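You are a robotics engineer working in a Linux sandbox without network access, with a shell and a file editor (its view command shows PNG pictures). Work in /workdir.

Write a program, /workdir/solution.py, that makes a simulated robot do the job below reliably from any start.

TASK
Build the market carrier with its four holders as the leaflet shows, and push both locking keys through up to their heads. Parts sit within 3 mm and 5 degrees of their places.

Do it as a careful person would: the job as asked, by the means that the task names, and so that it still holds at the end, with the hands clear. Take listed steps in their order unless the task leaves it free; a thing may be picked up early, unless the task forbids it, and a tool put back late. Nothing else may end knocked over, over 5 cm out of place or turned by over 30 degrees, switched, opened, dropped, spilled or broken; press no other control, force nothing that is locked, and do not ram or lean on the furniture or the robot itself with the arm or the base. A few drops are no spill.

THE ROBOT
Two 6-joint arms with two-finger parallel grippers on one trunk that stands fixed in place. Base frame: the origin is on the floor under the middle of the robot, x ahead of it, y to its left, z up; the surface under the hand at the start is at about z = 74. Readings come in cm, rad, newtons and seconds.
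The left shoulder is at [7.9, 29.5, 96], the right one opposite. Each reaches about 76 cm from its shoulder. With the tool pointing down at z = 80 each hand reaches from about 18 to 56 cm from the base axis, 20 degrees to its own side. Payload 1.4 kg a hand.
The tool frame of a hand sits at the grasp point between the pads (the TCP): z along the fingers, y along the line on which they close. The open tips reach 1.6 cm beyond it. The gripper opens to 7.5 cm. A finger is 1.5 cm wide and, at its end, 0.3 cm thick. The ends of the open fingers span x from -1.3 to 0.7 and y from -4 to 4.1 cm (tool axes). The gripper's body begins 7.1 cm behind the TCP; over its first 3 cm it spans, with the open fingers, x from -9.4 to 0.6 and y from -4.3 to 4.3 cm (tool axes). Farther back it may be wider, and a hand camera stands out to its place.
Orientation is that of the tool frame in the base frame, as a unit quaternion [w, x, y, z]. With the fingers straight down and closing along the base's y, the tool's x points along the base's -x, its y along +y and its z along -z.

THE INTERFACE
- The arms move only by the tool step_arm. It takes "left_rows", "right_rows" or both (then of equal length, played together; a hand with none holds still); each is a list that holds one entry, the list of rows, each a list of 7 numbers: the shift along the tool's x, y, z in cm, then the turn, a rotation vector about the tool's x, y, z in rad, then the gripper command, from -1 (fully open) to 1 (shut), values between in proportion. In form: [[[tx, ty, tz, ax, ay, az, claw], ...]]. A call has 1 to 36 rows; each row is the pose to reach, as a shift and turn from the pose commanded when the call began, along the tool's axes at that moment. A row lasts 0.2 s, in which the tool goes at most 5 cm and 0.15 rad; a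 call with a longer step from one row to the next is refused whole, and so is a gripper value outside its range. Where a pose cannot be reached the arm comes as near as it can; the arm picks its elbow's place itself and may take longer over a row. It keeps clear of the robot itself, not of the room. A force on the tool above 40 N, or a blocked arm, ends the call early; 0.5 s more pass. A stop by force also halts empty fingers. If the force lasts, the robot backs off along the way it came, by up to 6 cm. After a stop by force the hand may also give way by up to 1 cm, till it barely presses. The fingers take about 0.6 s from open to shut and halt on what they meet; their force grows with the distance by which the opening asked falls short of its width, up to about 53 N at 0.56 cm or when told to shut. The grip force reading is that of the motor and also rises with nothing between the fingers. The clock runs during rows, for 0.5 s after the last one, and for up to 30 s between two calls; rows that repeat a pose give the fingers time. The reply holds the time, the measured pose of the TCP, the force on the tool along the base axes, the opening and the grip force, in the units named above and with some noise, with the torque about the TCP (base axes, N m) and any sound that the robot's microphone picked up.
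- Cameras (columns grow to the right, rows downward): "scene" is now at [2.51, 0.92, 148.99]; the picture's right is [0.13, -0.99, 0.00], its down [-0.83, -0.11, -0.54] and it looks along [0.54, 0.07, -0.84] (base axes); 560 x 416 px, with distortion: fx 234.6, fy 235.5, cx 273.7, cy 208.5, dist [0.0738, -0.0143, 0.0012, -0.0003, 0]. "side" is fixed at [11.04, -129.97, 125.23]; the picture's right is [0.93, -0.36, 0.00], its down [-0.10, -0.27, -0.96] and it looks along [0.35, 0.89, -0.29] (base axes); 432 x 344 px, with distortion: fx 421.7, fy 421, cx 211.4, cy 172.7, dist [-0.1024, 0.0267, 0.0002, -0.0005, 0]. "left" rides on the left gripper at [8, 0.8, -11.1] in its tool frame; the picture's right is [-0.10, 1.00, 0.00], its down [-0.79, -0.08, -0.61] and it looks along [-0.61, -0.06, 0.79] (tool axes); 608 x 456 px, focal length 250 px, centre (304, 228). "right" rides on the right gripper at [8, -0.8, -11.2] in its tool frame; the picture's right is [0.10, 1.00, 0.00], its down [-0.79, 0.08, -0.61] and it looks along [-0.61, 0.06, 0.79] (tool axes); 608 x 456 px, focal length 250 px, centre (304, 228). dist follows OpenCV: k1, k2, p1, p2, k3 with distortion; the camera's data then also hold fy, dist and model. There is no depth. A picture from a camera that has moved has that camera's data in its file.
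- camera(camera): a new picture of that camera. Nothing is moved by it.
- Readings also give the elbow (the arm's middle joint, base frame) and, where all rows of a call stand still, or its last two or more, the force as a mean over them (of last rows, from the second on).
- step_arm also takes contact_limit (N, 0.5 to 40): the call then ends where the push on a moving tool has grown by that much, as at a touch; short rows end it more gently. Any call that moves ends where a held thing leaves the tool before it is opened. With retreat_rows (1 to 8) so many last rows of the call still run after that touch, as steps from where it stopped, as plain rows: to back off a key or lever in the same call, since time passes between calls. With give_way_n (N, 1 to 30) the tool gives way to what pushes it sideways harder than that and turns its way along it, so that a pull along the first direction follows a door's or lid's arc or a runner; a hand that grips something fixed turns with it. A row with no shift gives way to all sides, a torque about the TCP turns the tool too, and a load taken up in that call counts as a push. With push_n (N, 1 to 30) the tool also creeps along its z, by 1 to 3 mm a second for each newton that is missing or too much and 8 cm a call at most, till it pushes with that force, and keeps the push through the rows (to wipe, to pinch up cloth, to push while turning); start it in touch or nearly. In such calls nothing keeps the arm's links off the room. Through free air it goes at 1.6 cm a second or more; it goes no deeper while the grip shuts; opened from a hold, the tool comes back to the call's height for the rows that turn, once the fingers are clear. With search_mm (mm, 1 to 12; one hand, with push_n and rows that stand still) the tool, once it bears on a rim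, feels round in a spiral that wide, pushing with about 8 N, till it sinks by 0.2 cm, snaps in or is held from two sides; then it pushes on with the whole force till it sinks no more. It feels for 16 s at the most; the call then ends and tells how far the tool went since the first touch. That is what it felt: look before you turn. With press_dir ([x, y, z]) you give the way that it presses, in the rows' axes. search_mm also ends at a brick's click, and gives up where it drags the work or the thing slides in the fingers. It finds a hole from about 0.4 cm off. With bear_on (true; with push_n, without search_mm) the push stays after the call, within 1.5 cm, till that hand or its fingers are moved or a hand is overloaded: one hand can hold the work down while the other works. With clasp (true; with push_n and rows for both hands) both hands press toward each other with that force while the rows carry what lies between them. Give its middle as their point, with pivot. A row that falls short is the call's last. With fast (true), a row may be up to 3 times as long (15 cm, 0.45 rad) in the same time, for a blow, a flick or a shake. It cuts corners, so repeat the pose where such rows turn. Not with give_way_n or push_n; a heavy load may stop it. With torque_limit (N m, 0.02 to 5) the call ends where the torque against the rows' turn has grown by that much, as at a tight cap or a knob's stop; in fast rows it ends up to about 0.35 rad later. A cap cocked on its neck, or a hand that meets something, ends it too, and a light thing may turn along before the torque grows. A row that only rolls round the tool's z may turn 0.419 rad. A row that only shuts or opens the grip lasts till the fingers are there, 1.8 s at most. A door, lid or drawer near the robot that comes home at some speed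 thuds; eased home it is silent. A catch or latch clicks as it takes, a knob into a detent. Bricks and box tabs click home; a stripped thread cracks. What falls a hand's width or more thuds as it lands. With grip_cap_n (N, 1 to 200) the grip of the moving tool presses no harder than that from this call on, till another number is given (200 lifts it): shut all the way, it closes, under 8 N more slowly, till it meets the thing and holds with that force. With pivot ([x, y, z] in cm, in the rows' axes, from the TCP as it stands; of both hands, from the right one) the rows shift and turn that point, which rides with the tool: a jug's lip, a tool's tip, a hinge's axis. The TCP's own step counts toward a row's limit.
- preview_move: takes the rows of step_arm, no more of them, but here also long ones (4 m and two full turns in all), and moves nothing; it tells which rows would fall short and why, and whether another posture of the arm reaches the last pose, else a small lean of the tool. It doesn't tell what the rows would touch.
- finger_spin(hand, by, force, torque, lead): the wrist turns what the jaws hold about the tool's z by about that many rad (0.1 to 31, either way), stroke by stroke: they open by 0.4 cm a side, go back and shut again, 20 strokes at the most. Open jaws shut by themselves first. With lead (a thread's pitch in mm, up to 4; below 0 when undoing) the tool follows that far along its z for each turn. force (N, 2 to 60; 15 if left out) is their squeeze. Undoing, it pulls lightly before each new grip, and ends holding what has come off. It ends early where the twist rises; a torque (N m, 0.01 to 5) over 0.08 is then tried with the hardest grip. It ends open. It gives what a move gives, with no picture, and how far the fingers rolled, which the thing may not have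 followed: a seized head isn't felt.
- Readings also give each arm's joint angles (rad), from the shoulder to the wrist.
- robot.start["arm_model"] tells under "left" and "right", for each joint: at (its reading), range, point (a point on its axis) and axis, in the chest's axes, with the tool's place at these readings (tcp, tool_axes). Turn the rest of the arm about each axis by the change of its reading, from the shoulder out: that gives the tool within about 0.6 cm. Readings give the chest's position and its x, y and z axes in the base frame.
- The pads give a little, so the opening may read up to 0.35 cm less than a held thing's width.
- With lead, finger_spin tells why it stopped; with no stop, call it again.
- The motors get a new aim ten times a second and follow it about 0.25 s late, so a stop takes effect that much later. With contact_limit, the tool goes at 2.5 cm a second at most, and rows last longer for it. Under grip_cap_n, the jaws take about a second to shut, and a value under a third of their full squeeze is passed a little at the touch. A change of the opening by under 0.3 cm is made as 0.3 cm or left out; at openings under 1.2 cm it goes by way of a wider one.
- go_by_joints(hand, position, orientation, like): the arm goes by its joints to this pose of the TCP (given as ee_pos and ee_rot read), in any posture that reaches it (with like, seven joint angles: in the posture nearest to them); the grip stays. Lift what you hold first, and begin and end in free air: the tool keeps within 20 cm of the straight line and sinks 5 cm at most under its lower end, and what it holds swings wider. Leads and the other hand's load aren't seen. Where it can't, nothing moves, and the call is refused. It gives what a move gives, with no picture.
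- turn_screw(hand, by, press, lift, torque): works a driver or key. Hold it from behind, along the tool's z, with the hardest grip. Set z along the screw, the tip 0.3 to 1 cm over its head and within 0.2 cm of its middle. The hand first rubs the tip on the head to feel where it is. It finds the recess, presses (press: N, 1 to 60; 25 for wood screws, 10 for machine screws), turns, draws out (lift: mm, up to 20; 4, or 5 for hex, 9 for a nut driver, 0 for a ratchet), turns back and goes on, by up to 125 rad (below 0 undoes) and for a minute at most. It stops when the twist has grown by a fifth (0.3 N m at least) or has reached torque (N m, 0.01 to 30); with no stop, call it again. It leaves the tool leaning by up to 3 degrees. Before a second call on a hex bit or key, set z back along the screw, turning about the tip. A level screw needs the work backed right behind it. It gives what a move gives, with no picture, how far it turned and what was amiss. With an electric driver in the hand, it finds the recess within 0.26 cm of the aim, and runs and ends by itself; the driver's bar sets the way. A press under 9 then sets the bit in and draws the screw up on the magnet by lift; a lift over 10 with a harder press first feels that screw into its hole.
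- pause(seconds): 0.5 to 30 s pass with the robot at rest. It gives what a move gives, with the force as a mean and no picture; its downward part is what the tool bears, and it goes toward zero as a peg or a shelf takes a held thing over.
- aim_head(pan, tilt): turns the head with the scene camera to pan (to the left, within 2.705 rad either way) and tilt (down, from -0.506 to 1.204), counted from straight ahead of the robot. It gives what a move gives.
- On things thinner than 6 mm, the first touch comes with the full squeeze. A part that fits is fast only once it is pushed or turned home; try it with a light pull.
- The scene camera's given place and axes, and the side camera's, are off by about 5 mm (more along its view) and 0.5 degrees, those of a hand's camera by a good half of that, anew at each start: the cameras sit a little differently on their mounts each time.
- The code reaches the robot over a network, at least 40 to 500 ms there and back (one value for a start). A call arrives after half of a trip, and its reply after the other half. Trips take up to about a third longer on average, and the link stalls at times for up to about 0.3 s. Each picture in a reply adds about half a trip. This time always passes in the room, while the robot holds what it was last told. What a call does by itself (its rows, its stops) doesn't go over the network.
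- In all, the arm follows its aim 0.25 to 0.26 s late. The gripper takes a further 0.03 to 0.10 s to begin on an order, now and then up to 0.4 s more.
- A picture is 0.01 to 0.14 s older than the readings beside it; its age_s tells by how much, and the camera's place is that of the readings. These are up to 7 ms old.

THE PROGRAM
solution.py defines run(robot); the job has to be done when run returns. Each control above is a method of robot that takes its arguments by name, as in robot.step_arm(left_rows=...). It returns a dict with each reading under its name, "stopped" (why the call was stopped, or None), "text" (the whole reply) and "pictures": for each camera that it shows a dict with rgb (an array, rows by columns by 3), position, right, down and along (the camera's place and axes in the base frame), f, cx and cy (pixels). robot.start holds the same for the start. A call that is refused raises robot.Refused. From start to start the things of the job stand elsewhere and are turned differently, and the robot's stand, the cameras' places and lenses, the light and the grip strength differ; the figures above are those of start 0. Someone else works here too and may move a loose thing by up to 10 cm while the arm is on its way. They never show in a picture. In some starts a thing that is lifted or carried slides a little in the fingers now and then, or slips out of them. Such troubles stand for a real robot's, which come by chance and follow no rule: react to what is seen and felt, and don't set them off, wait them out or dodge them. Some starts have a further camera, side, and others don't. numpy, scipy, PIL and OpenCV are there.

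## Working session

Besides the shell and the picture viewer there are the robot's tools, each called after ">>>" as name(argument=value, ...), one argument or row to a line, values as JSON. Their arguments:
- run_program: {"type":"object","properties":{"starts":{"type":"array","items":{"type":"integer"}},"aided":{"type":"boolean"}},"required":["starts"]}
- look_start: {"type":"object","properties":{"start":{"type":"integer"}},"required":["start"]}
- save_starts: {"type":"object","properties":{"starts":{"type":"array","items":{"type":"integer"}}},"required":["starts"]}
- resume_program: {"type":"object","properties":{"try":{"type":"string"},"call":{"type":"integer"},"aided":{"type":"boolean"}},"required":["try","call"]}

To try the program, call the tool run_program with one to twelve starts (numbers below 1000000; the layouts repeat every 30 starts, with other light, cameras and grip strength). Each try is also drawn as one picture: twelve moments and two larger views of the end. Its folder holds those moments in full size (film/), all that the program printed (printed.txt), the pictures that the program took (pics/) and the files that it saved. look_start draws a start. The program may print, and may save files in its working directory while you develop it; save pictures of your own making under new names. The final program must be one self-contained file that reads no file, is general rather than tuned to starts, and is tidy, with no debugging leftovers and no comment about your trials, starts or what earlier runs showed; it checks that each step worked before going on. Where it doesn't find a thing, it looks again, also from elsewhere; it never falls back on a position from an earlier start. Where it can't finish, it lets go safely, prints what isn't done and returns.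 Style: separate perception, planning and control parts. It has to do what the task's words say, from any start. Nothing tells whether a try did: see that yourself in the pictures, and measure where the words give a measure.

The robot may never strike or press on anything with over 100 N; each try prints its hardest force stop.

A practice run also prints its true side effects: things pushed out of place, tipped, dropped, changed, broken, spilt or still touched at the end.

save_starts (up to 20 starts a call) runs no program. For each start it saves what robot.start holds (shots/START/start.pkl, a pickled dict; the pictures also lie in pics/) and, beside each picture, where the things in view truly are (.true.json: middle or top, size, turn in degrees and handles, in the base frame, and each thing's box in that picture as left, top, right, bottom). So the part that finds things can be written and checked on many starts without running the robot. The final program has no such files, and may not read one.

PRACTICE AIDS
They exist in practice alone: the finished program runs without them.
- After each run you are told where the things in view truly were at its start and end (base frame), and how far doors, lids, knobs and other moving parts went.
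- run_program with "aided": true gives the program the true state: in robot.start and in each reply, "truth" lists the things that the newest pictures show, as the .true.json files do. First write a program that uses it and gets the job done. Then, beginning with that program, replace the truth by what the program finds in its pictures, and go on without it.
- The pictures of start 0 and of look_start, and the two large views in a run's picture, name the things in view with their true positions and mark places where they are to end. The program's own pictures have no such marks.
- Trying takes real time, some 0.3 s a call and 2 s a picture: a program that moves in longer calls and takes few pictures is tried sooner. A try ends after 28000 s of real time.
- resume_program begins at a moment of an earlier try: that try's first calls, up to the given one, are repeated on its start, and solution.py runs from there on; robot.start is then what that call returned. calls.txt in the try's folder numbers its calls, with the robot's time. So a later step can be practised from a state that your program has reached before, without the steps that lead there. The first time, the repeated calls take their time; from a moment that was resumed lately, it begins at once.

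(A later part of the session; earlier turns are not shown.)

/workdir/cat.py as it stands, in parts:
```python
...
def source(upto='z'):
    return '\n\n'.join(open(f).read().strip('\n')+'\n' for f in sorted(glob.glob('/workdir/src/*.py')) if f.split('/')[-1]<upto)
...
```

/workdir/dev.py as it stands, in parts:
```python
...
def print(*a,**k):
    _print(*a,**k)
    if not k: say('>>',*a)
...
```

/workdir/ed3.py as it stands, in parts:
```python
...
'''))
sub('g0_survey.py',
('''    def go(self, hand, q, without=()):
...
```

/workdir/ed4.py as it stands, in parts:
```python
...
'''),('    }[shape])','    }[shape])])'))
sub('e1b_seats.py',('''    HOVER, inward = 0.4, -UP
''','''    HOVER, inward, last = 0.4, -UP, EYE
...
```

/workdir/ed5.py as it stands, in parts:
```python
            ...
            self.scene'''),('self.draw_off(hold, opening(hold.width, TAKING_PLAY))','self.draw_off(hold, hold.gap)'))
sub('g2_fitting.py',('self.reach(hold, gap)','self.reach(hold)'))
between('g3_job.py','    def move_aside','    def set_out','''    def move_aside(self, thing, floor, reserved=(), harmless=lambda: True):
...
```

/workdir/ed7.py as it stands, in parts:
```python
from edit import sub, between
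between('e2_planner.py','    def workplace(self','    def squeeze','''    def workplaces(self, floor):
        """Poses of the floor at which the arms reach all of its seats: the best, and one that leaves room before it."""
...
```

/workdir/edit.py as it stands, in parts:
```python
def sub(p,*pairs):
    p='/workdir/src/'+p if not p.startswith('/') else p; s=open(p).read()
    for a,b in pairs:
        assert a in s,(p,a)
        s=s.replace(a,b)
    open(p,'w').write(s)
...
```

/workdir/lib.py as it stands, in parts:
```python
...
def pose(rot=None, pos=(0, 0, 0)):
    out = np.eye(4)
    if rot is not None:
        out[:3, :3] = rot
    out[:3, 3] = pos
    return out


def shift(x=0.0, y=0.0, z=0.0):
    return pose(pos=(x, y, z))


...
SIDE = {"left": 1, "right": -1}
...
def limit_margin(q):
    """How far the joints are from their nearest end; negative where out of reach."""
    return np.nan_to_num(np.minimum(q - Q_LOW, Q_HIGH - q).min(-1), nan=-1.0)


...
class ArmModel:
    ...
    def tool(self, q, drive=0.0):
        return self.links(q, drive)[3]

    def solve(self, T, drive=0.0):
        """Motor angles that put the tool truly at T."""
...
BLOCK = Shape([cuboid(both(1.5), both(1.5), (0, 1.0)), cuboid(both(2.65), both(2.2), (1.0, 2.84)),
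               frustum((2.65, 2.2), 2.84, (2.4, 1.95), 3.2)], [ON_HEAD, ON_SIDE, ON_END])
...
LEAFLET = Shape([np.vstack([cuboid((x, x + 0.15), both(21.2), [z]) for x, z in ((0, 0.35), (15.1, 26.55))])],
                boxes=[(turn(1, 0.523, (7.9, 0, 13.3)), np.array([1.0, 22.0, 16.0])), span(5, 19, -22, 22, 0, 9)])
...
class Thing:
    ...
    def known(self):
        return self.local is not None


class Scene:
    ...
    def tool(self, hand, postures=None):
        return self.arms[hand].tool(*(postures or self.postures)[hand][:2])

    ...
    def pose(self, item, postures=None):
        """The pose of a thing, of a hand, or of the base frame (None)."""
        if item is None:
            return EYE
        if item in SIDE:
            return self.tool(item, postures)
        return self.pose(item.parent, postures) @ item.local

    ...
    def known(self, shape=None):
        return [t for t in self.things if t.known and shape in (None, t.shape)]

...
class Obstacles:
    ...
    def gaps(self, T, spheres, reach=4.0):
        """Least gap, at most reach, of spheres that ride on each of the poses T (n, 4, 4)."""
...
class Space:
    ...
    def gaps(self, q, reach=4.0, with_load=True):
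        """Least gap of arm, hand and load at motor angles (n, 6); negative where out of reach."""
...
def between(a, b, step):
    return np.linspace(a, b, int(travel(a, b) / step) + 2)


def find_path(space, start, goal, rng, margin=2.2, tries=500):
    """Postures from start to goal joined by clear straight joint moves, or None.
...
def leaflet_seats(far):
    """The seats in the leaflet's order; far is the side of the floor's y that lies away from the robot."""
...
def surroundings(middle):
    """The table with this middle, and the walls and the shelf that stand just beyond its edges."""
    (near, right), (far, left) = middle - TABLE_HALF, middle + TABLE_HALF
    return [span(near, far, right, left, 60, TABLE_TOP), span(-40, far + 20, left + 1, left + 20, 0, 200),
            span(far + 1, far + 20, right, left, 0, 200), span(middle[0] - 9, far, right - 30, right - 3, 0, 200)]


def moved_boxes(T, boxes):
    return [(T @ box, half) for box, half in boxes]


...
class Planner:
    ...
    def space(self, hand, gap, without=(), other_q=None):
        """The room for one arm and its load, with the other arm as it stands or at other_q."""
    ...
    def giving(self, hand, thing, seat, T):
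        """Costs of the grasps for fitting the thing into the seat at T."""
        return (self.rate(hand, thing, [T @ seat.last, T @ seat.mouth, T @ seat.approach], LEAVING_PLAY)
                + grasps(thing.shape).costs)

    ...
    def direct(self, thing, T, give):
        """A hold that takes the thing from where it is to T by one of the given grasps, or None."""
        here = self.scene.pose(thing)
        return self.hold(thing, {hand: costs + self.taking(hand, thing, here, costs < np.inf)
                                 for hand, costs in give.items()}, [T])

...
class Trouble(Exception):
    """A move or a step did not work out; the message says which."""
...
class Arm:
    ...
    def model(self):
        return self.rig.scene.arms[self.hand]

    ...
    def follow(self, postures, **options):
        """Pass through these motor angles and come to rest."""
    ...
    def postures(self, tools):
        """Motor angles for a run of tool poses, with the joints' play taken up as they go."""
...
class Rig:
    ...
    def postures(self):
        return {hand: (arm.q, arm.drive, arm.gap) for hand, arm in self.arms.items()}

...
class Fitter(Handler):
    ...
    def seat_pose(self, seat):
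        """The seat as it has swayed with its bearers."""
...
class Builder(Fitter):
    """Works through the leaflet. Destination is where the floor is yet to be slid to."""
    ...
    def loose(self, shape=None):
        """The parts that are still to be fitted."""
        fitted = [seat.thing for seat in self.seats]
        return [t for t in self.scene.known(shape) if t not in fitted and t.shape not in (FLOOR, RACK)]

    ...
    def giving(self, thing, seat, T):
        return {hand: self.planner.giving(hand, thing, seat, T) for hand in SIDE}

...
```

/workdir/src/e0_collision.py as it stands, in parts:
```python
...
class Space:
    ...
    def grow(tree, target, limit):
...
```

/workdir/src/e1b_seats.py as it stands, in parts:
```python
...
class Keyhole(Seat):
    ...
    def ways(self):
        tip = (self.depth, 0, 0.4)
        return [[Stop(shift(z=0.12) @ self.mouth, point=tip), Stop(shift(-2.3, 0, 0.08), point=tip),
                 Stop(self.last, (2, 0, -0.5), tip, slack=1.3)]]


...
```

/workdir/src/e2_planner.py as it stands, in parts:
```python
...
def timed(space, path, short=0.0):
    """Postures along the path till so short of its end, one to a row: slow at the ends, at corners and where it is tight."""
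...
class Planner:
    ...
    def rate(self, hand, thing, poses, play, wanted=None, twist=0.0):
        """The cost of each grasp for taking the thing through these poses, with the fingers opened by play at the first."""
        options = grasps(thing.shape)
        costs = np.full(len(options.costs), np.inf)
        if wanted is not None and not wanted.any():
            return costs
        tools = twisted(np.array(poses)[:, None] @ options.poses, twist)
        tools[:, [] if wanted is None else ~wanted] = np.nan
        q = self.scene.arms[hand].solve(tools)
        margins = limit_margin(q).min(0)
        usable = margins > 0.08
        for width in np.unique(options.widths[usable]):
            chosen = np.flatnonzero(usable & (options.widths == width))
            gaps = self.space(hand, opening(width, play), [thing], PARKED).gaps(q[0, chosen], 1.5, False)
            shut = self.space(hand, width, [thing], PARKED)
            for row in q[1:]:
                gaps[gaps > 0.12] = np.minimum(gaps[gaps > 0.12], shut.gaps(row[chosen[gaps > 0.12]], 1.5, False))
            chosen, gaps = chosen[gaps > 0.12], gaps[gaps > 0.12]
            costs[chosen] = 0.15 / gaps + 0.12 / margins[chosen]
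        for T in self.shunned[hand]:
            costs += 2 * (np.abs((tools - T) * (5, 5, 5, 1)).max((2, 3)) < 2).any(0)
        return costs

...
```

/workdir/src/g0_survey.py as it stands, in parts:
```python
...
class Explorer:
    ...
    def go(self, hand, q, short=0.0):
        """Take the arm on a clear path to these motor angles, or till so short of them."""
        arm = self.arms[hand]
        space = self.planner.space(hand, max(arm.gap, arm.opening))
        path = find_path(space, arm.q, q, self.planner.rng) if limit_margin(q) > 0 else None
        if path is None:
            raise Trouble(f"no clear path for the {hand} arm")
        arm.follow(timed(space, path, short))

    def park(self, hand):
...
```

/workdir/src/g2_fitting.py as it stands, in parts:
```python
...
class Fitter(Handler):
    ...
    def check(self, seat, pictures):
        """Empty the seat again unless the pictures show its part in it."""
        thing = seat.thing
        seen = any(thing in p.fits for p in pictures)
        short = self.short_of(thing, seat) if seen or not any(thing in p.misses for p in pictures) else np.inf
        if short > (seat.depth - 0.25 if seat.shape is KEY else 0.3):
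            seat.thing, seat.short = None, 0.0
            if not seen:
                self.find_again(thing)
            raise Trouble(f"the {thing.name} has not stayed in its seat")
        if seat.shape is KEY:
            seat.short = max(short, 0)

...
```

```bash
cd /workdir && cat src/e0_collision.py src/e1_grasps.py && cat rs.py && sed -n 1,60p p4.py
```

```text
# ======================================================================================
# Planning: clearances and paths
# ======================================================================================

class Obstacles:
    """Oriented boxes, and the gaps that moving spheres keep from them."""

    def __init__(self, boxes):
        self.to_box = inverse(np.array([T for T, _ in boxes])).astype(np.float32)
        self.half = np.array([half for _, half in boxes], np.float32)

    def gaps(self, T, spheres, reach=4.0):
        """Least gap, at most reach, of spheres that ride on each of the poses T (n, 4, 4)."""
        T, spheres = T.astype(np.float32), spheres.astype(np.float32)
        middle = (spheres[:, :3].min(0) + spheres[:, :3].max(0)) / 2
        extent = (np.linalg.norm(spheres[:, :3] - middle, axis=1) + spheres[:, 3]).max()
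        local = np.abs(apply(self.to_box, apply(T, middle)))
        box, at = np.nonzero(np.linalg.norm(np.maximum(local - self.half[:, None], 0), axis=2) < extent + reach)
        out = np.full(len(T), reach)
        for i in range(0, len(box), 2000):
            b, a = box[i:i + 2000], at[i:i + 2000]
            rel = self.to_box[b] @ T[a]
            over = np.abs(rel[:, :3, :3] @ spheres[:, :3].T + rel[:, :3, 3:]) - self.half[b][:, :, None]
            gap = np.sqrt((np.maximum(over, 0) ** 2).sum(1)) + np.minimum(over.max(1), 0) - spheres[:, 3]
            np.minimum.at(out, a, gap.min(1))
        return out


def grown(spheres, by):
    return spheres + (0, 0, 0, by)


class Space:
    """The room that one arm has to move in, with its fingers' gap and what it carries."""

    PALM_MARGIN, LIMB_MARGIN, ROBOT_MARGIN = 0.4, 0.8, 0.5

    def __init__(self, model, boxes, robot_boxes, gap, load=None):
        self.model = model
        self.things = Obstacles(boxes)
        self.robot = Obstacles(robot_boxes)
        hand = hand_spheres(gap)
        self.fingers = hand[:2 * len(FINGER)]
        self.fingers[self.fingers[:, 2] < -4, 3] += self.PALM_MARGIN / 2
        self.load = load

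    def hand_gaps(self, tools, reach=4.0):
        """Gaps of the hand alone at tool poses (n, 4, 4)."""
        return np.minimum(self.things.gaps(tools, self.fingers, reach),
                          self.things.gaps(tools, grown(PALM, self.PALM_MARGIN), reach))

    def body_gaps(self, links, reach=4.0):
        """Gaps of the arm's limbs to the things, and of the whole arm to the robot."""
        gaps = [self.things.gaps(T, grown(s, self.LIMB_MARGIN), reach) for T, s in zip(links, LIMB_SPHERES)]
        outer = LIMB_SPHERES[1:] + [np.vstack([PALM, self.fingers[::4]])]
        gaps += [self.robot.gaps(T, grown(s, self.ROBOT_MARGIN), reach) for T, s in zip(links[1:], outer)]
        own_arm = Obstacles(LIMB_BOXES[0])
        gaps.append(own_arm.gaps(inverse(links[0]) @ links[3], grown(outer[-1], 0.5), reach))
        return np.min(gaps, 0)

    def gaps(self, q, reach=4.0, with_load=True):
        """Least gap of arm, hand and load at motor angles (n, 6); negative where out of reach."""
        q = np.atleast_2d(q)
        out = np.full(len(q), -1.0)
        valid = limit_margin(q) > 0
        if valid.any():
            links = self.model.links(q[valid])
            gaps = [self.hand_gaps(links[3], reach), self.body_gaps(links, reach)]
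            if with_load and self.load is not None:
                gaps += [self.things.gaps(links[3], self.load, reach), self.robot.gaps(links[3], self.load, reach)]
                gaps += [Obstacles(b).gaps(inverse(T) @ links[3], self.load, reach)
                         for T, b in zip(links[:2], LIMB_BOXES)]
            out[valid] = np.min(gaps, 0)
        return out


def between(a, b, step):
    return np.linspace(a, b, int(travel(a, b) / step) + 2)


def find_path(space, start, goal, rng, margin=2.2, tries=500):
    """Postures from start to goal joined by clear straight joint moves, or None.

    The gap asked for grows from what either end has up to the margin.
    """
    end_gaps = np.minimum(space.gaps(np.array([start, goal])), margin) - 0.15

    def clear_part(a, b):
        q = between(a, b, 1.6)
        wanted = np.minimum(margin, np.minimum(end_gaps[0] + 0.12 * travel(start, q),
                                               end_gaps[1] + 0.12 * travel(goal, q)))
        bad = np.flatnonzero((space.gaps(q, margin + 0.1) < wanted) | (limit_margin(q) <= 0))
        bad = bad[bad > 0]
        return (q[bad[0] - 1], False) if len(bad) else (b, True)

    def grow(tree, target, limit):
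        near = int(np.argmin(travel(np.array([q for q, _ in tree]), target)))
        origin = tree[near][0]
        aim = origin + (target - origin) * min(1.0, limit / max(travel(origin, target), 1e-6))
        reached, whole = clear_part(origin, aim)
        if whole or travel(origin, reached) > 1.0:
            tree.append((reached, near))
            return reached, whole
        return None, False

    def branch(tree):
        out, i = [], len(tree) - 1
        while i is not None:
            out.append(tree[i][0])
            i = tree[i][1]
        return out

    if clear_part(start, goal)[1]:
        return [start, goal]
    trees = [(start, None)], [(goal, None)]
    raised = np.array([0, -0.3, -0.1, -0.1, 0, 0])
    for n in range(tries):
        a, b = trees[n % 2], trees[1 - n % 2]
        middle = start + (goal - start) * rng.uniform(-0.1, 1.1) + raised
        target = np.clip(middle + rng.normal(size=6) * (0.25 + n / 300), Q_LOW + 0.05, Q_HIGH - 0.05)
        new, _ = grow(a, target, 22.0)
        if new is not None and grow(b, new, np.inf)[1]:
            path = branch(trees[0])[::-1] + branch(trees[1])[1:]
            break
    else:
        return None
    for _ in range(30):
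        i, j = np.sort(rng.integers(0, len(path) - 1, 2))
        a = path[i] + (path[i + 1] - path[i]) * rng.uniform()
        b = path[j] + (path[j + 1] - path[j]) * rng.uniform()
        if j > i and clear_part(a, b)[1]:
            path = path[:i + 1] + [a, b] + path[j + 1:]
    short = [path[0]]
    while len(path) > 1:
        k = next((k for k in range(len(path) - 1, 1, -1) if clear_part(path[0], path[k])[1]), 1)
        path = path[k:]
        short.append(path[0])
    return short


# ======================================================================================
# Planning: ways to hold the parts
# ======================================================================================

X_AXIS, Y_AXIS = np.eye(3)[:2]


def rolled(point, direction):
    """Tool poses all round a pinch with this point between the pads and this closing direction."""
    y = unit(direction)
    x = unit(np.cross(y, X_AXIS if abs(y[2]) > 0.9 else UP))
    return pose(np.c_[x, y, np.cross(x, y)], point) @ turn(1, np.arange(24) * np.pi / 12) @ shift(*-PAD_MIDDLE)


def finger_gaps(shape, tools, gap):
    """For each tool pose, how far the fingers and how far the palm stay from the shape."""
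    spheres = hand_spheres(gap)[::2]
    gaps = shape.distance(apply(tools, spheres[:, :3]).reshape(-1, 3)).reshape(len(tools), -1) - spheres[:, 3]
    return gaps[:, :-len(PALM) // 2].min(1), gaps[:, -len(PALM) // 2:].min(1)


def pinched(shape, pinches):
    """Yields (tool, width, cost) for pinches given as (point between the pads, closing direction, width, cost)."""
    for (point, direction, width, cost), way in itertools.product(pinches, (-1, 1)):
        tools = rolled(point, way * direction)
        fingers, palm = finger_gaps(shape, tools, width + 0.3)
        yield from ((tool, width, cost) for tool in tools[(fingers > 0.05) & (palm > 0.8)])


@functools.cache
def over_shaft(middle, width):
    """Tool poses in a key's frame that close along it, as low as its shaft can still pass under a finger."""
    shaft, out = Solid([cuboid((0, 6), both(0.4), (0, 0.8)), cuboid(both(9), both(1.7), (-1.6, 0.1))]), []
    for tool in np.vstack([rolled((middle, 0, 1.4), way * X_AXIS) for way in (-1, 1)]):
        raised = turn(2, np.zeros(30), np.outer(np.arange(30) * 0.04, UP)) @ tool
        fingers, palm = finger_gaps(shaft, raised, width)
        clear = (fingers > 0.3) & (palm > 0.8)
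        if clear.any() and tool[2, 2] < -0.1:
            out.append(raised[clear.argmax()])
    return np.array(out)


class Grasps:
    """Tool poses in a part's frame, with the width that the fingers meet and a cost for each."""

    def __init__(self, entries):
        self.poses, self.widths, self.costs = map(np.array, zip(*entries))


def holder_pinches():
    """On one wall from above, or round the foot near one end."""
    out = []
    spots = [(along, 13.2) for along in (-1.8, -0.7, 0, 0.7, 1.8)] + [(-1.8, 13.8), (1.8, 13.8)]
    for axis, side, (along, z) in itertools.product((0, 1), (-1, 1), spots):
        point, normal = np.array([along, along, z]), np.array([0, 0, -(0.081, 0.061)[axis]])
        point[axis], normal[axis] = side * (holder_half(z)[axis] - 0.355), side
        out.append((point, normal, 0.71, 0.15 * along ** 2 + z - 13.2))
    return out + [((x, 0, z), Y_AXIS, 2 * holder_half(z)[1], 2) for x in (-2.8, 2.8) for z in (3, 5)]


@functools.cache
def grasps(shape):
    lengthwise = [(tool, 1.95, 0.3) for tool in over_shaft(-0.975, 1.95)] if shape is KEY else []
    return Grasps([*lengthwise, *pinched(shape, {
        FLOOR: [((i * SEAT_U, j * 8.67, 2.0), Y_AXIS, 4.26, 0) for i, j in CORNERS],
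        BLOCK: [((0, 0, z), axis, width, cost + 2 * (z - 2.1)) for z in (2.1, 2.45)
                for axis, width, cost in ((Y_AXIS, 4.4, 0), (X_AXIS, 5.3, 0.1))] + [((0, 0, 1.6), UP, 3.2, 1)],
        LONG: [((k * x, 0, z), Y_AXIS, 0.75, 0.1 * x + cost) for k in (-1, 1) for x in (1.6, 3, 5, 7, 9)
               for z, cost in ((3.7, 0), (1.2, 0.5))] + [((x, 0, 2.4), UP, 4.8, 1) for x in (-6, -2, 2, 6)],
        CROSS: [((x, 0, z), Y_AXIS, 0.74, 0.1 * abs(x) + cost) for x in (-6.5, -4.5, -2.6, 2.6, 4.5, 6.5)
                for z, cost in ((3.0, 0), (1.0, 0.5))] + [((x, 0, 2.0), UP, 4.0, 1) for x in (-6, -2, 2, 6)],
        HOLDER: holder_pinches(),
        UPRIGHT: [((0, y, z), axis, width, 0.05 * abs(z - 13) + cost) for z in (6, 9, 12, 15, 17.8)
                  for y, axis, width, cost in ((0, Y_AXIS, 4.6, 0), (0, X_AXIS, 1.4, 0), (-1.2, X_AXIS, 1.4, 0.1),
                                               (1.2, X_AXIS, 1.4, 0.1))]
                 + [((0, 0, 20.6), Y_AXIS, 2.0, 0.6), ((0, 0, 20.0), X_AXIS, 1.4, 0.6)],
        BAR: [((x, 0, z), Y_AXIS, 3.4, 0.12 * abs(x) + z - 1.1) for x in np.arange(-8, 9, 2) for z in (1.1, 1.35)]
             + [((x, 0, 0.8), UP, 1.6, 1) for x in (-8, -5, 5, 8)],
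        KEY: [((x, 0, z), Y_AXIS, 1.6, z - 1.1) for x in (-1.0, -1.4) for z in (1.1, 1.4)]
             + [((-1.0, 0, 0.9), UP, 1.8, 1), ((1.6, 0, 0.4), Y_AXIS, 0.8, 1.5), ((1.6, 0, 0.4), UP, 0.8, 1.5)],
        CARD: [((x, 0, z), Y_AXIS, 0.2, 0.2 * abs(x) + 0.2 * (z - 2.8)) for x in (-1.8, 0, 1.8) for z in (2.8, 3.9)]
              + [((0, 0, 2.5), UP, 5.0, 2), ((0, 0, 2.5), X_AXIS, 6.0, 2)],
    }[shape])])
# python3 rs.py RUNDIR CALL [main.py]: a solution that goes on from a snapshot
import sys,base64,zlib,glob,cat
d=glob.glob('/workdir/runs/%s*'%sys.argv[1])[0]; blob=base64.b64encode(zlib.compress(open('%s/s%04d.pkl'%(d,int(sys.argv[2])),'rb').read())).decode()
main=open(sys.argv[3]).read() if len(sys.argv)>3 else '''
def main(x):
    for seat in x.seats: x.persist(x.fill,seat)
    x.persist(x.finish)
'''
open('/workdir/lib.py','w').write(cat.source())
open('/workdir/solution.py','w').write(cat.source()+'\n\n'+open('/workdir/dev.py').read()+main+'''
BLOB=%r
def run(robot):
    x=restore(robot,pickle.loads(zlib.decompress(base64.b64decode(BLOB))))
    try: main(x)
    except Trouble as e: print('GAVE UP',e)
    finally: pickle.dump(LOG,open('log.pkl','wb'))
    x.stand_clear()
'''%blob)
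print(d)
# planning-only walk through the whole job
from p1 import *
class Fake(Builder):
    def __init__(s,n):
        s.scene,s.stock,s.planner=scene_of(n); s.floor=s.stock.floor; s.t0=time.time()
        for t in s.stock.racked: T=s.scene.pose(t); s.scene.put(t,s.stock.rack,T,IN_RACK)
        s.seats=leaflet_seats(np.sign(s.scene.pose(s.floor)[0,1])); s.out=[]
    def say(s,*a): s.out.append(' '.join(map(str,a))+(' (%.0fs)'%(time.time()-s.t0) if time.time()-s.t0>8 else '')); s.t0=time.time()
    def pick(s,h): pass
    def set_down(s,h,spot): s.say('MOVE',h.thing.name.split()[-1],s.scene.pose(h.thing)[:2,3].round(),'>',spot[:2,3].round(),'up%.0f'%spot[2,2],h.hand[0],'w%.1f c%.1f'%(h.width,h.cost)+(' tw' if abs(abs(h.twin[0,0])-1)>.01 else '')); s.scene.put(h.thing,None,spot,SEATED)
    def insert(s,h,seat):
        s.say(h.thing.name.split()[-1][:3]+'%s%.1f'%(h.hand[0],h.cost)); s.scene.put(h.thing,s.floor,s.seat_pose(seat),SEATED); seat.thing=h.thing
        if seat.shape is KEY: seat.short=2.2
    def squeeze_home(s,seat):
        h=s.planner.squeeze(seat.thing,s.seat_pose(seat)@shift(-1.1),opening(3.35+2.2,1.5)); s.say('sq%s%.1f'%(h.hand[0],h.cost)); seat.short=0
    def slide_floor(s,goal):
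        here=s.scene.pose(s.floor)
        costs={hand:s.planner.rate(hand,s.floor,blend(here,goal,np.linspace(0,1,4)),TAKING_PLAY)[None] for hand in SIDE}
        h=s.planner.hold(s.floor,costs,[goal]); s.say('SLIDE',goal[:2,3].round(),h and '%s%.1f'%(h.hand[0],h.cost)); s.scene.put(s.floor,None,goal,SEATED)
if __name__=='__main__':
  for n in sys.argv[1:]:
    x=Fake(int(n)); print(n,x.scene.pose(x.floor)[:2,3].round(),end=' ')
    try:
        for st in (x.draw_in,x.set_out):
            for _ in range(12):
                if st(): break
        for seat in x.seats:
            for _ in range(6):
                if x.fill(seat): break
    except Trouble as e: x.say('TROUBLE',e)
    print('; '.join(x.out),flush=True)
```

```bash
cd /workdir && grep -E "REACH|DONE|>>|! |FIND|SLIDE|SQUEEZE|FINAL|SET|RECOVER" runs/023_start9/trace.txt | head -12 | cut -c1-200; sed -n '/REACH #667/,/SQUEEZE short 2.44/p' runs/023_start12/trace.txt | cut -c1-150 | head -75; ls runs/023_start9/*.pkl
```

```text
REACH #36 t90 handle bar [36.   1.9 76.1] right c1.77 w3.4 [4.  0.  1.4] z [ 0.   0.3 -1. ]
  SET [ 40.  -45.5  74. ] up1
SLIDE [45.  6. 74.]
REACH #57 t138 carrier floor [43.3  2.6 76.5] left c0.28 w4.3 [-5.6  8.7  2. ] z [ 0.  -0.5 -0.9]
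REACH #72 t166 seat block [32.8 44.8 77. ] left c1.60 w4.4 [0.  0.  2.4] z [ 0.5 -0.1 -0.9]
  DONE seat block tries 1 short 0.00 [51.5, 1.0, 76.4] -88.0 0 [74.8, 78.0]
REACH #103 t221 seat block [29.6 27.4 76.9] left c1.34 w4.4 [0.  0.  2.1] z [ 0. -0. -1.]
  DONE seat block tries 1 short 0.00
REACH #132 t276 seat block [42.2 52.8 77.2] left c1.41 w4.4 [0.  0.  2.4] z [ 0.2  0.2 -1. ]
>> Mishap: no clear path for the left arm
RECOVER #134
REACH #135 t288 seat block [42.2 52.8 77.2] left c1.41 w4.4 [0.  0.  2.4] z [ 0.2  0.2 -1. ]
REACH #667 t1224 locking key [46.8 31.5 76.6] left c1.46 w1.9 [-1.  0.  2.] z [ 0.3  0.4 -0.9]
    o242l 60/70 fl 33/37 #670
    o243l 55/65 fl 42/52 #672
    at [1.0 -0.7 -0.6|0.3 0.2 0.2]
    o244l 48/59 fl 39/43 #677
    held [-1.2 0.0 -0.4|-0.3 0.2 0.8] gap 1.89
  INSERT [-11.1   0.   21.2] z [ 0.5  0.  -0.9]
    o245l 45/53 fl - #679 [-69.6 37.1 83.3|11.1 -8.0 6.9] sway[0.2 0.6 0. ] 
    o246l 43/51 fl - #681 [-47.9 -0.5 20.2|-0.2 -0.2 0.2] sway[0.7 0.6 0. ] 
    o247l 41/51 fl - #683 [-47.7 -0.5 19.7|-0.4 -0.3 0.0] sway[0.7 0.4 0. ] 
    o248r 33/45 fl 60/75 #684 [-47.8 -0.4 19.8|-0.4 -0.4 -0.3] sway[ 0.7  0.5 -0. ] 
   try 1
    o249l 39/50 fl - #686 [-33.4 -1.3 0.4|0.0 0.2 -0.1] sway[ 0.9  0.4 -0. ] 
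    o250r 26/36 fl 61/77 #687 [-33.6 -1.5 0.5|0.1 0.2 -0.2] sway[ 1.   0.6 -0. ] 
    start #689 [-32.6 -0.2 0.9|0.5 0.0 0.0] sway[ 1.   0.6 -0. ] 
    o251l 39/49 fl - #691 [-28.7 1.6 0.8|0.2 1.1 0.6] sway[11.2  1.1  0.1] 
    o252r 22/31 fl 54/67 #692 [-28.5 1.9 0.8|0.1 1.1 0.5] sway[10.9  0.8  0.1] 
    worked False #692 [-28.5 1.9 0.8|0.1 1.1 0.5] sway[10.9  0.8  0.1] F[-5.  9. -3.]
   try 2
    o253l 39/49 fl - #696 [-30.7 2.9 3.8|0.7 -0.5 0.1] sway[0.2 0.  0. ] 
    o254r 18/31 fl 63/77 #697 [-30.8 2.8 3.8|0.7 -0.5 0.0] sway[ 0.2  0.2 -0. ] 
    start #698 [-33.2 -0.3 -0.1|-0.3 0.3 0.2] sway[ 0.2  0.2 -0. ] 
    o255l 34/45 fl - #700 [-25.2 0.6 1.9|1.0 0.8 0.3] sway[10.3  0.3  0.1] 
    o256r 17/27 fl 55/67 #701 [-25.2 0.4 1.9|1.0 0.8 0.2] sway[10.3  0.4  0.1] 
    worked False #701 [-25.2 0.4 1.9|1.0 0.8 0.2] sway[10.3  0.4  0.1] F[-6.  9. -3.]
   try 3
    o257l 35/44 fl - #705 [-25.7 0.7 1.3|0.1 -0.1 0.1] sway[-7.3 -0.2 -0.4] 
    o258r 14/25 fl 62/76 #706 [-25.8 0.4 1.4|0.2 -0.1 0.1] sway[-7.2  0.  -0.4] 
    o259l 41/49 fl - #712 [-26.7 -1.9 2.6|-0.1 0.2 -0.1] sway[-9.8 -0.6 -0.8] 
    o260r 14/26 fl 62/77 #713 [-26.0 -0.1 1.7|-0.1 0.2 -0.1] sway[-10.5  -2.3   0. ] 
    o261l 40/49 fl - #719 [-46.6 -4.5 2.2|0.6 0.8 0.3] sway[ 1.6  1.6 -0.9] 
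    o262r 29/42 fl 56/69 #720 [-45.7 -3.4 1.5|0.4 0.8 0.3] sway[ 0.7  0.1 -0.1] 
    start #725 [-33.1 -0.2 0.7|-0.7 -0.9 -0.7] sway[ 0.7  0.1 -0.1] 
    o263l 36/46 fl - #727 [-25.2 0.2 1.8|0.5 0.7 0.4] sway[10.6  0.1  0.1] 
    o264r 19/29 fl 57/69 #728 [-25.4 0.3 1.9|0.7 0.7 0.3] sway[10.7  0.3  0.1] 
    worked False #728 [-25.4 0.3 1.9|0.7 0.7 0.3] sway[10.7  0.3  0.1] F[-6.  8. -3.]
   try 4
    o265l 37/45 fl - #732 [-25.7 0.6 1.3|-0.1 -0.1 0.0] sway[-7.1 -0.1 -0.4] 
    o266r 18/26 fl 64/78 #733 [-25.7 0.3 1.4|-0.1 -0.1 0.1] sway[-7.1  0.1 -0.4] 
    o267l 38/48 fl - #739 [-26.6 -1.4 2.5|0.0 0.2 0.0] sway[-9.9 -0.2 -1. ] 
    o268r 19/27 fl 63/77 #740 [-26.0 0.2 1.6|0.1 0.2 -0.0] sway[-10.5  -1.6  -0.2] 
    o269l 39/48 fl - #746 [-43.5 -3.9 3.5|1.0 -0.2 0.5] sway[ 1.5  1.9 -1.3] 
    o270r 29/45 fl 56/70 #747 [-42.6 -2.2 2.5|1.0 -0.2 0.6] sway[ 0.5  0.1 -0.3] 
    start #752 [-31.9 0.6 1.1|0.2 -1.3 -1.1] sway[ 0.5  0.1 -0.3] 
    o271l 37/47 fl - #754 [-25.3 0.6 0.3|-0.1 0.9 -0.0] sway[ 9.8 -0.9  0.1] 
    o272r 19/29 fl 55/68 #755 [-25.4 0.4 0.4|-0.1 0.8 -0.1] sway[ 9.8 -0.8  0.1] 
    worked False #755 [-25.4 0.4 0.4|-0.1 0.8 -0.1] sway[ 9.8 -0.8  0.1] F[-3.  5. -2.]
   try 5
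    o273l 36/45 fl - #759 [-25.5 0.2 1.1|-0.0 -0.3 -0.0] sway[-6.6 -0.3 -0.4] 
    o274r 19/25 fl 62/78 #760 [-25.4 0.2 1.2|-0.2 -0.3 0.0] sway[-6.7 -0.4 -0.4] 
    o275l 42/50 fl - #766 [-46.6 -1.7 2.8|1.6 3.5 0.2] sway[ 1.   1.5 -0.9] 
    o276r 32/43 fl 55/68 #767 [-45.6 0.2 1.9|1.6 3.5 0.2] sway[ 0.1 -0.4 -0.1] 
    o277l 39/49 fl - #770 [-32.3 0.1 0.7|0.3 0.5 0.4] sway[ 0.1 -0.4 -0.1] 
    o278r 21/31 fl 62/77 #771 [-32.2 0.1 0.7|0.3 0.5 0.4] sway[ 0.1 -0.4 -0.1] 
    start #771 [-32.2 0.1 0.7|0.3 0.5 0.4] sway[ 0.1 -0.4 -0.1] 
    o279l 38/48 fl - #773 [-25.3 0.5 0.2|-0.4 0.6 0.0] sway[10.4 -0.3  0.1] 
    o280r 18/28 fl 55/67 #774 [-25.3 0.6 0.3|-0.3 0.6 0.0] sway[10.4 -0.2  0.1] 
    worked False #774 [-25.3 0.6 0.3|-0.3 0.6 0.0] sway[10.4 -0.2  0.1] F[-6.  7. -2.]
   try 6
    o281l 40/49 fl - #778 [-33.4 0.1 1.8|0.2 0.1 0.0] sway[ 0.1 -0.7 -0. ] 
    o282r 23/32 fl 61/77 #779 [-33.5 -0.0 1.9|0.3 0.1 -0.0] sway[ 0.2 -0.6 -0. ] 
    start #780 [-32.6 -0.0 2.2|0.3 -0.3 0.3] sway[ 0.2 -0.6 -0. ] 
    o283l 38/47 fl - #782 [-25.4 0.3 1.8|0.7 0.5 0.3] sway[10.6 -0.3  0.1] 
    o284r 20/28 fl 56/67 #783 [-25.4 0.3 1.9|0.7 0.5 0.2] sway[10.6 -0.4  0.1] 
    worked False #783 [-25.4 0.3 1.9|0.7 0.5 0.2] sway[10.6 -0.4  0.1] F[-5.  8. -2.]
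   try 7
    o285l 35/45 fl - #787 [-25.9 0.1 1.4|0.3 -0.6 0.1] sway[-6.4 -1.5 -0.3] 
    o286r 16/26 fl 62/78 #788 [-25.9 0.1 1.4|0.3 -0.6 0.1] sway[-6.5 -1.6 -0.3] 
    o287l 40/48 fl - #793 [-39.6 -4.3 1.6|-0.3 1.1 0.4] sway[ 1.2  1.6 -1.1] 
    o288r 29/41 fl 57/70 #794 [-38.7 -2.2 0.6|-0.3 1.1 0.4] sway[ 0.2 -0.5 -0.1] 
    start #796 [-31.9 -0.5 1.7|-0.0 -0.4 0.2] sway[ 0.2 -0.5 -0.1] 
    o289l 37/46 fl - #798 [-25.3 0.6 1.1|0.1 0.4 0.3] sway[10.4 -0.3  0.1] 
    o290r 17/28 fl 55/67 #799 [-25.3 0.4 1.3|0.3 0.4 0.2] sway[10.4 -0.2  0.1] 
    worked False #799 [-25.3 0.4 1.3|0.3 0.4 0.2] sway[10.4 -0.2  0.1] F[-4.  9. -2.]
   try 8
runs/023_start9/log.pkl
runs/023_start9/s0036.pkl
runs/023_start9/s0057.pkl
runs/023_start9/s0072.pkl
runs/023_start9/s0103.pkl
runs/023_start9/s0132.pkl
runs/023_start9/s0135.pkl
runs/023_start9/s0136.pkl
runs/023_start9/s0137.pkl
runs/023_start9/s0138.pkl
runs/023_start9/s0139.pkl
runs/023_start9/s0140.pkl
```

```bash
cd /workdir && ls shots | tr '\n' ' '; cat > off.py <<'E'
# offline: a Builder from a snapshot
import sys,glob,pickle,importlib,cat
open('/workdir/lib.py','w').write(cat.source())
from lib import *
import lib
np.set_printoptions(suppress=True,linewidth=200,precision=2)
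class R:
    class Refused(Exception): pass
    def __init__(s): s.start=pickle.load(open('/workdir/shots/2/start.pkl','rb'))
def load(run,n):
    d=pickle.load(open(glob.glob('/workdir/runs/%s*/s%04d.pkl'%(run,n))[0],'rb'))
    x=Builder(R()); sc=x.scene; th=lambda i:i if i is None or i in SIDE else sc.things[i]
    for h,a in x.arms.items():
        v=dict(d['arms'][h]); vars(a.friction).update(v.pop('fr')); vars(a).update(v); sc.arms[h].nominal_seat,sc.arms[h].errors=d['models'][h]
    sc.head,sc.covariance,sc.postures=d['head'],d['cov'],x.rig.postures()
    for t,(p,l) in zip(sc.things,d['things']): t.parent,t.local=th(p),l
    x.stock.table,x.stock.leaflet=d['table'],d['leaflet']; sc.furniture=[(LEAFLET,d['leaflet'],.3)]
    x.planner.room=surroundings(d['table'])+moved_boxes(d['leaflet'],LEAFLET.boxes); x.planner.unexplored=[]
    x.seats=leaflet_seats(np.sign(sc.pose(x.floor)[0,1]))
    for s,(t,short) in zip(x.seats,d['seats']): s.thing,s.short=th(t),short
    return x
def listing(x):
    for t in x.scene.known(): print(t.name,x.scene.pose(t)[:3,3].round(1),getattr(t.parent,'name',t.parent))
E
cat > t1.py <<'E'
from off import *
x=load('023_start9',135); listing(x); print(x.stock.table)
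seat=x.seats[2]; T=x.seat_pose(seat); things=x.loose(BLOCK); pl=x.planner
give=x.giving(things[0],seat,T)
hs=[pl.direct(t,T@seat.last,give) for t in things]; print([(h.hand,h.cost) if h else None for h in hs])
h=min(filter(None,hs),key=lambda h:h.cost); arm=x.arms[h.hand]
q=arm.model.solve(h.coming@h.tool(x.scene.pose(h.thing))); print(q,limit_margin(q),h.coming[:3,3],arm.q)
sp=pl.space(h.hand,h.gap); print(sp.gaps(np.array([arm.q,q])))
for k in range(4):
    t=time.time() if 0 else 0; p=find_path(sp,arm.q,q,pl.rng); print(None if p is None else len(p))
qq=between(arm.q,q,3); print(sp.gaps(qq))
for d in range(0,20,2): 
    qq=arm.model.solve(shift(z=d)@h.coming@h.tool(x.scene.pose(h.thing))); print(d,sp.gaps(qq),limit_margin(qq))
E
python3 t1.py
```

```text
0 1 12 13 14 15 16 17 19 2 20 21 22 23 24 25 26 28 29 3 4 40 41 5 6 7 8 9 carrier floor [46.   6.4 74. ] None
rack [ 50.3 -26.1  74. ] None
cross divider [ 50.3 -26.1  75. ] rack
long divider [ 50.6 -21.9  75. ] rack
long divider [ 50.9 -17.5  75. ] rack
long divider [ 51.3 -13.5  75. ] rack
stall card [ 36.  -18.7  75.4] rack
holder [46.9 29.3 74. ] None
holder [60.  31.1 74. ] None
holder [46.  41.4 74. ] None
holder [59.3 50.  74. ] None
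upright [ 42.2 -38.7  74. ] None
upright [ 31.3 -30.5  74. ] None
handle bar [ 40.  -45.4  74. ] None
seat block [37.7 30.6 74. ] None
seat block [50.8 12.2 74.8] carrier floor
seat block [51.3  1.1 74.8] carrier floor
seat block [42.6 53.2 74. ] None
locking key [28.9  2.9 74. ] None
locking key [29.9 11.5 74. ] None
[59.64  6.58]
[('left', np.float64(1.8980689794076195)), ('left', np.float64(1.4138548585098998))]
[-0.57  0.65  1.69  0.49  1.62  0.2 ] 1.0434945217190517 [-0.46 -0.45  2.41] [ 0.01 -0.6   1.89  0.71  1.58  0.  ]
[4.   1.01]
None
None
None
None
[ 4.    4.    4.    4.    4.    4.    4.    4.    4.    4.    4.    4.    4.    4.    4.    4.    4.    3.29  1.69  0.06 -1.16 -0.96 -1.09 -0.99 -0.6   0.2   1.01]
0 [1.01] 1.0434945217190517
2 [1.02] 0.9789770104137966
4 [1.07] 0.9125617209116321
6 [1.53] 0.8443567863982567
8 [1.56] 0.7743933154317494
10 [1.56] 0.7026077214902411
12 [1.56] 0.6288169117632038
14 [1.56] 0.5526793073427324
16 [1.56] 0.4736276225171627
18 [1.56] 0.3907421913835103
```

```bash
cd /workdir && ls -l --time-style=full-iso runs/023_start12/s*.pkl runs/023_start9/s0036.pkl runs/023_start9/s0140.pkl runs/023_start12/film.png | awk '{print $7,$9}' | sed -n '1,3p;20,40p'; cat edit.py; sed -n 1,175p src/b_arm.py
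```

```text
00:00:00.000000000 runs/023_start12/film.png
00:27:18.166469977 runs/023_start12/s0037.pkl
00:28:18.776987368 runs/023_start12/s0068.pkl
00:48:35.093059325 runs/023_start12/s0642.pkl
00:49:02.429339287 runs/023_start12/s0667.pkl
00:58:06.442465196 runs/023_start12/s0847.pkl
00:59:05.984213693 runs/023_start12/s0862.pkl
01:01:04.092953701 runs/023_start12/s0895.pkl
00:27:10.296318787 runs/023_start9/s0036.pkl
00:30:19.259975105 runs/023_start9/s0140.pkl
def sub(p,*pairs):
    p='/workdir/src/'+p if not p.startswith('/') else p; s=open(p).read()
    for a,b in pairs:
        assert a in s,(p,a)
        s=s.replace(a,b)
    open(p,'w').write(s)
def between(p,a,b,new):
    p='/workdir/src/'+p if not p.startswith('/') else p; s=open(p).read(); i=s.index(a); j=s.index(b,i) if b else len(s)
    open(p,'w').write(s[:i]+new+s[j:])
# ======================================================================================
# The arm's model
# ======================================================================================

SIDE = {"left": 1, "right": -1}
OTHER = {"left": "right", "right": "left"}
Q_LOW = np.array([-2.583, -1.536, 0.40, -1.536, 0.035, -2.059])
Q_HIGH = np.array([3.019, 2.059, 3.054, 1.536, 3.107, 2.059])
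FULL_GAP = 7.5
TOOL_DOWN = pose(np.diag([-1.0, 1.0, -1.0]))


def link_poses(side, q):
    """Nominal poses of upper arm, forearm, wrist and tool for joint angles (..., 6)."""
    q = np.asarray(q, float)
    upper = turn(2, -side * q[..., 0], (6, 30 * side, 96)) @ turn(1, q[..., 1], (2, 0, 0))
    fore = upper @ turn(1, q[..., 2], (0, 0, 26.4))
    wrist = fore @ turn(1, q[..., 3], (-6, 0, 24.5))
    tool = (wrist @ turn(0, -side * (q[..., 4] - np.pi / 2), (0, 0, 7.4))
            @ turn(2, -side * q[..., 5]) @ shift(4.4, 0, 16.65))
    return upper, fore, wrist, tool


def joint_angles(side, T):
    """Nominal joint angles for tool poses (..., 4, 4); NaN where out of reach."""
    w = apply(T, (-4.4, 0, -16.65)) - (6, 30 * side, 96)
    azimuth = np.arctan2(w[..., 1], w[..., 0])
    local = turn(2, -azimuth) @ T
    pitch = (np.arctan2(local[..., 0, 2], local[..., 2, 2]) + 0.5) % (2 * np.pi) - 0.5
    swing = np.arcsin(np.clip(-local[..., 1, 2], -1, 1))
    out = np.hypot(w[..., 0], w[..., 1]) - 2 - 7.4 * np.sin(pitch)
    up = w[..., 2] - 7.4 * np.cos(pitch)
    a, b, crank = 26.4, np.hypot(24.5, 6), np.arctan2(6, 24.5)
    cosine = (out ** 2 + up ** 2 - a * a - b * b) / (2 * a * b)
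    bend = np.arccos(np.where(np.abs(cosine) <= 1, cosine, np.nan))
    shoulder = np.arctan2(out, up) - np.arctan2(b * np.sin(bend), a + b * np.cos(bend))
    rest = turn(0, -swing) @ turn(1, -pitch) @ local
    roll = np.arctan2(rest[..., 1, 0], rest[..., 0, 0])
    return np.stack([-side * azimuth, shoulder, bend + crank, pitch - shoulder - bend - crank,
                     np.pi / 2 - side * swing, -side * roll], -1)


def limit_margin(q):
    """How far the joints are from their nearest end; negative where out of reach."""
    return np.nan_to_num(np.minimum(q - Q_LOW, Q_HIGH - q).min(-1), nan=-1.0)


LEVERS = np.array([55.0, 55.0, 45.0, 28.0, 22.0, 14.0])


def travel(a, b):
    """About how far (cm) the hand's outermost points go between two postures."""
    return np.linalg.norm((np.asarray(b) - a) * LEVERS, axis=-1)


def gravity_torques(q):
    """Approximate torques (N m) that the arm's weight puts on its joints."""
    pitch = q[..., 1] + q[..., 2] + q[..., 3]
    swing = q[..., 4] - np.pi / 2
    wrist = (0.95 + 0.45 * np.cos(swing)) * np.sin(pitch)
    elbow = wrist + 4.6 * np.sin(q[..., 1] + q[..., 2] - 0.27)
    shoulder = elbow + 8.0 * np.sin(q[..., 1])
    zero = np.zeros_like(pitch)
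    return np.stack([zero, shoulder, elbow, wrist, 0.45 * np.sin(swing) * np.cos(pitch), zero], -1)


def joint_twists(side, q):
    """The tool's nominal motion in the base frame (rows) for each joint (columns)."""
    upper, fore, wrist, tool = link_poses(side, q)
    foot, centre = np.broadcast_to(shift(6, 30 * side), upper.shape), wrist @ shift(z=7.4)
    points = np.stack([T[..., :3, 3] for T in (foot, upper, fore, wrist, centre, centre)], -1)
    axes = np.stack([-side * foot[..., :3, 2], *[upper[..., :3, 1]] * 3, -side * wrist[..., :3, 0], -side * tool[..., :3, 2]], -1)
    return np.concatenate([np.cross(points, axes, axis=-2), axes], -2)


class ArmModel:
    """Where an arm truly is for given motor angles.

    The errors are a shift and turn of the whole arm, the joints' zeros, their sag under load,
    their play, the camera's seat on the hand, and a small rest that drifts with the posture.
    The first acts through the joints, by MOST_BEND at the most, and so fades near full stretch.
    Perception estimates them as the work goes on.
    """

    WHOLE, ZERO, SAG, PLAY, SEAT, DRIFT = (slice(i, i + 6) for i in range(0, 36, 6))
    MOST_BEND = 0.11
    SPREAD = np.r_[0.8, 0.7, 0.5, 0.012, 0.016, 0.018,
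                   0.015, 0.015, 0.015, 0.035, 0.035, 0.06,
                   1e-6, 0.002, 0.002, 0.012, 0.015, 1e-6,
                   [0.001] * 6,
                   0.25, 0.25, 0.25, 0.004, 0.004, 0.004,
                   0.0014, 0.0012, 0.0014, 0.0016, 0.0016, 0.0018]

    def __init__(self, hand, camera_seat):
        self.side = SIDE[hand]
        self.nominal_seat = camera_seat
        self.to_base = adjoint(shift(6, 30 * self.side, 90))
        self.errors = np.zeros(36)
        self.errors[self.PLAY] = (-0.002, -0.001, 0, 0, 0, 0)

    def bend(self, q, drive, errors):
        """True less motor angles; drive is the side, -1 to 1, on which each joint's play is taken up."""
        twists = joint_twists(self.side, np.clip(np.nan_to_num(q), Q_LOW, Q_HIGH))
        motion = np.broadcast_arrays(errors[..., self.WHOLE] @ self.to_base.T, q)[0]
        whole = np.linalg.solve(twists, motion[..., None])[..., 0]
        whole /= (1 + ((whole / self.MOST_BEND) ** 20).max(-1, keepdims=True)) ** 0.05
        whole[..., 0] += self.side * errors[..., 5]
        return (whole + errors[..., self.ZERO] + errors[..., self.DRIFT] + errors[..., self.PLAY] * drive
                + errors[..., self.SAG] * gravity_torques(q))

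    def seat(self):
        """The camera's pose in the tool frame."""
        return self.nominal_seat @ from_vector(self.errors[self.SEAT])

    def links(self, q, drive=0.0):
        return link_poses(self.side, q + self.bend(q, drive, self.errors))

    def tool(self, q, drive=0.0):
        return self.links(q, drive)[3]

    def solve(self, T, drive=0.0):
        """Motor angles that put the tool truly at T."""
        true = joint_angles(self.side, T)
        q, near = true.copy(), limit_margin(true) > -0.25
        drive = np.broadcast_to(drive, q.shape)[near]
        for _ in range(4):
            q[near] = true[near] - self.bend(q[near], drive, self.errors)
        return q

    def twists(self, q):
        """The tool's motion in the base frame (rows) for each joint's (columns)."""
        return to_vector(self.tool(q + 1e-5 * np.eye(6)) @ inverse(self.tool(q))).T * 1e5

    def sensitivity(self, q, drive):
        """The tool's motion in the base frame (rows) for each of the errors (columns)."""
        bends = self.bend(q, drive, self.errors + 1e-5 * np.eye(37, 36))
        return joint_twists(self.side, q + bends[36]) @ (bends[:36] - bends[36]).T * 1e5


PAD_MIDDLE = np.array([-0.25, 0.0, 0.8])

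# A finger's outline: at each z of the tool, the x of its back edge and its thickness.
FINGER_OUTLINE = np.array([(1.42, -0.9, 0.36), (1.0, -1.1, 0.42), (0.5, -1.35, 0.5),
                           (-0.1, -1.7, 0.66), (-0.9, -2.2, 0.9), (-1.9, -2.8, 1.3),
                           (-3.1, -3.8, 1.8), (-4.5, -5.6, 2.3), (-6.1, -8.9, 2.6)])


def finger_spheres():
    """Spheres (x, y, z, radius) that fill the +y finger, with its pad at y = 0."""
    out = []
    for z, back, thick in FINGER_OUTLINE:
        radius = thick / 2
        first, last = 0.65 - radius, back + radius - 0.1
        for x in np.linspace(first, last, int((first - last) / max(1.3 * radius, 0.4)) + 2):
            out.append((x, radius, z, radius))
    return np.array(out)


FINGER = finger_spheres()
PALM = np.array([(x, y, -8.3, 1.7) for x in (-0.9, -3.2, -5.6, -7.9) for y in (-3.2, -1.1, 1.1, 3.2)]
                + [(-4.4, 0, z, 3.3) for z in (-11.5, -14, -16.5)]
                + [(-7.3, y, -10.6, 1.7) for y in (-1.5, 1.5)]
                + [(x, 0, -12.0, 1.0) for x in (0, 1.6, 3.2, 4.8, 6.4)]
                + [(8.9, 0, -12.2, 2.4)])
LIMB_SPHERES = [np.array([(0, 0, z, 4.6) for z in (12, 17, 22)] + [(0, 0, 26.4, 5.6)]),
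                np.array([(-6, 0, z, 3.7) for z in (2, 6, 10, 14, 18, 21)] + [(-6, 0, 24.5, 4.8)]),
                np.array([(0, 0, 7.4, 3.7), (-6.5, 0, 7.4, 4.2), (-4, 0, 3, 4.0)])]


def hand_spheres(gap):
    """Spheres of the hand in the tool frame, the fingers first."""
    finger = FINGER + (0, gap / 2, 0, 0)
    return np.vstack([finger, finger * (1, -1, 1, 1), PALM])
```

```bash
cd /workdir && cat > e.py <<'E'
from edit import sub, between
sub('e0_collision.py',
("def find_path(space, start, goal, rng, margin=2.2, tries=500):","def find_path(space, start, goal, rng, margin, tries=300):"),
("""    trees = [(start, None)], [(goal, None)]
    raised""","""    trees = [(start, None)], [(goal, None)]
    for tree, end in zip(trees, (start, goal)):
        above = space.model.solve([shift(z=height) @ space.model.tool(end) for height in range(4, 24, 4)])
        all(limit_margin(q) > 0.05 and grow(tree, q, np.inf)[1] for q in above)
    raised"""))
sub('e0_collision.py',("""        all(limit_margin(q) > 0.05 and grow(tree, q, np.inf)[1] for q in above)
""","""        for q in above:
            if limit_margin(q) < 0.05 or not grow(tree, q, np.inf)[1]:
                break
"""),("space.model.solve([shift(z=height) @ space.model.tool(end) for height in range(4, 24, 4)])","space.model.solve(np.array([shift(z=height) for height in range(4, 24, 4)]) @ space.model.tool(end))"))
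sub('g0_survey.py',("""        path = find_path(space, arm.q, q, self.planner.rng) if limit_margin(q) > 0 else None
        if path is None:
            raise Trouble(f"no clear path for the {hand} arm")
        arm.follow(timed(space, path, short))
""","""        for margin in (2.2, 1.2, 0.6) if limit_margin(q) > 0 else ():
            path = find_path(space, arm.q, q, self.planner.rng, margin)
            if path is not None:
                return arm.follow(timed(space, path, short))
        self.planner.shunned[hand].append(arm.model.tool(q))
        raise Trouble(f"no clear path for the {hand} arm")
"""))
sub('e2_planner.py',("costs += 2 * (np.abs((tools - T) * (5, 5, 5, 1)).max((2, 3)) < 2).any(0)","costs += 2 * (np.abs((tools - T) / (0.3, 0.3, 0.3, 3.5)).max((2, 3)) < 1).any(0)"))
sub('e1b_seats.py',("tip, slack=1.3)","tip, slack=1.48)"))
sub('g2_fitting.py',("seat.depth - 0.25 if","seat.depth - 0.13 if"))
E
python3 e.py && sed -i 's/find_path(sp,arm.q,q,pl.rng); print(None if p is None else len(p))/find_path(sp,arm.q,q,pl.rng,(2.2,1.2,1.2,.6)[k]); print(None if p is None else len(p),time.time()-t)/; s/t=time.time() if 0 else 0/import time; t=time.time()/' t1.py && python3 t1.py | sed -n '24,30p'; grep -n "find_path" src/*.py; python3 cat.py dev.py && python3 -c "import solution"
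```

```text
[4.   1.01]
None 0.43917298316955566
5 0.0861060619354248
4 0.05933332443237305
4 0.05537986755371094
[ 4.    4.    4.    4.    4.    4.    4.    4.    4.    4.    4.    4.    4.    4.    4.    4.    4.    3.29  1.69  0.06 -1.16 -0.96 -1.09 -0.99 -0.6   0.2   1.01]
0 [1.01] 1.0434945217190517
src/e0_collision.py:81:def find_path(space, start, goal, rng, margin, tries=300):
src/g0_survey.py:20:            path = find_path(space, arm.q, q, self.planner.rng, margin)
```

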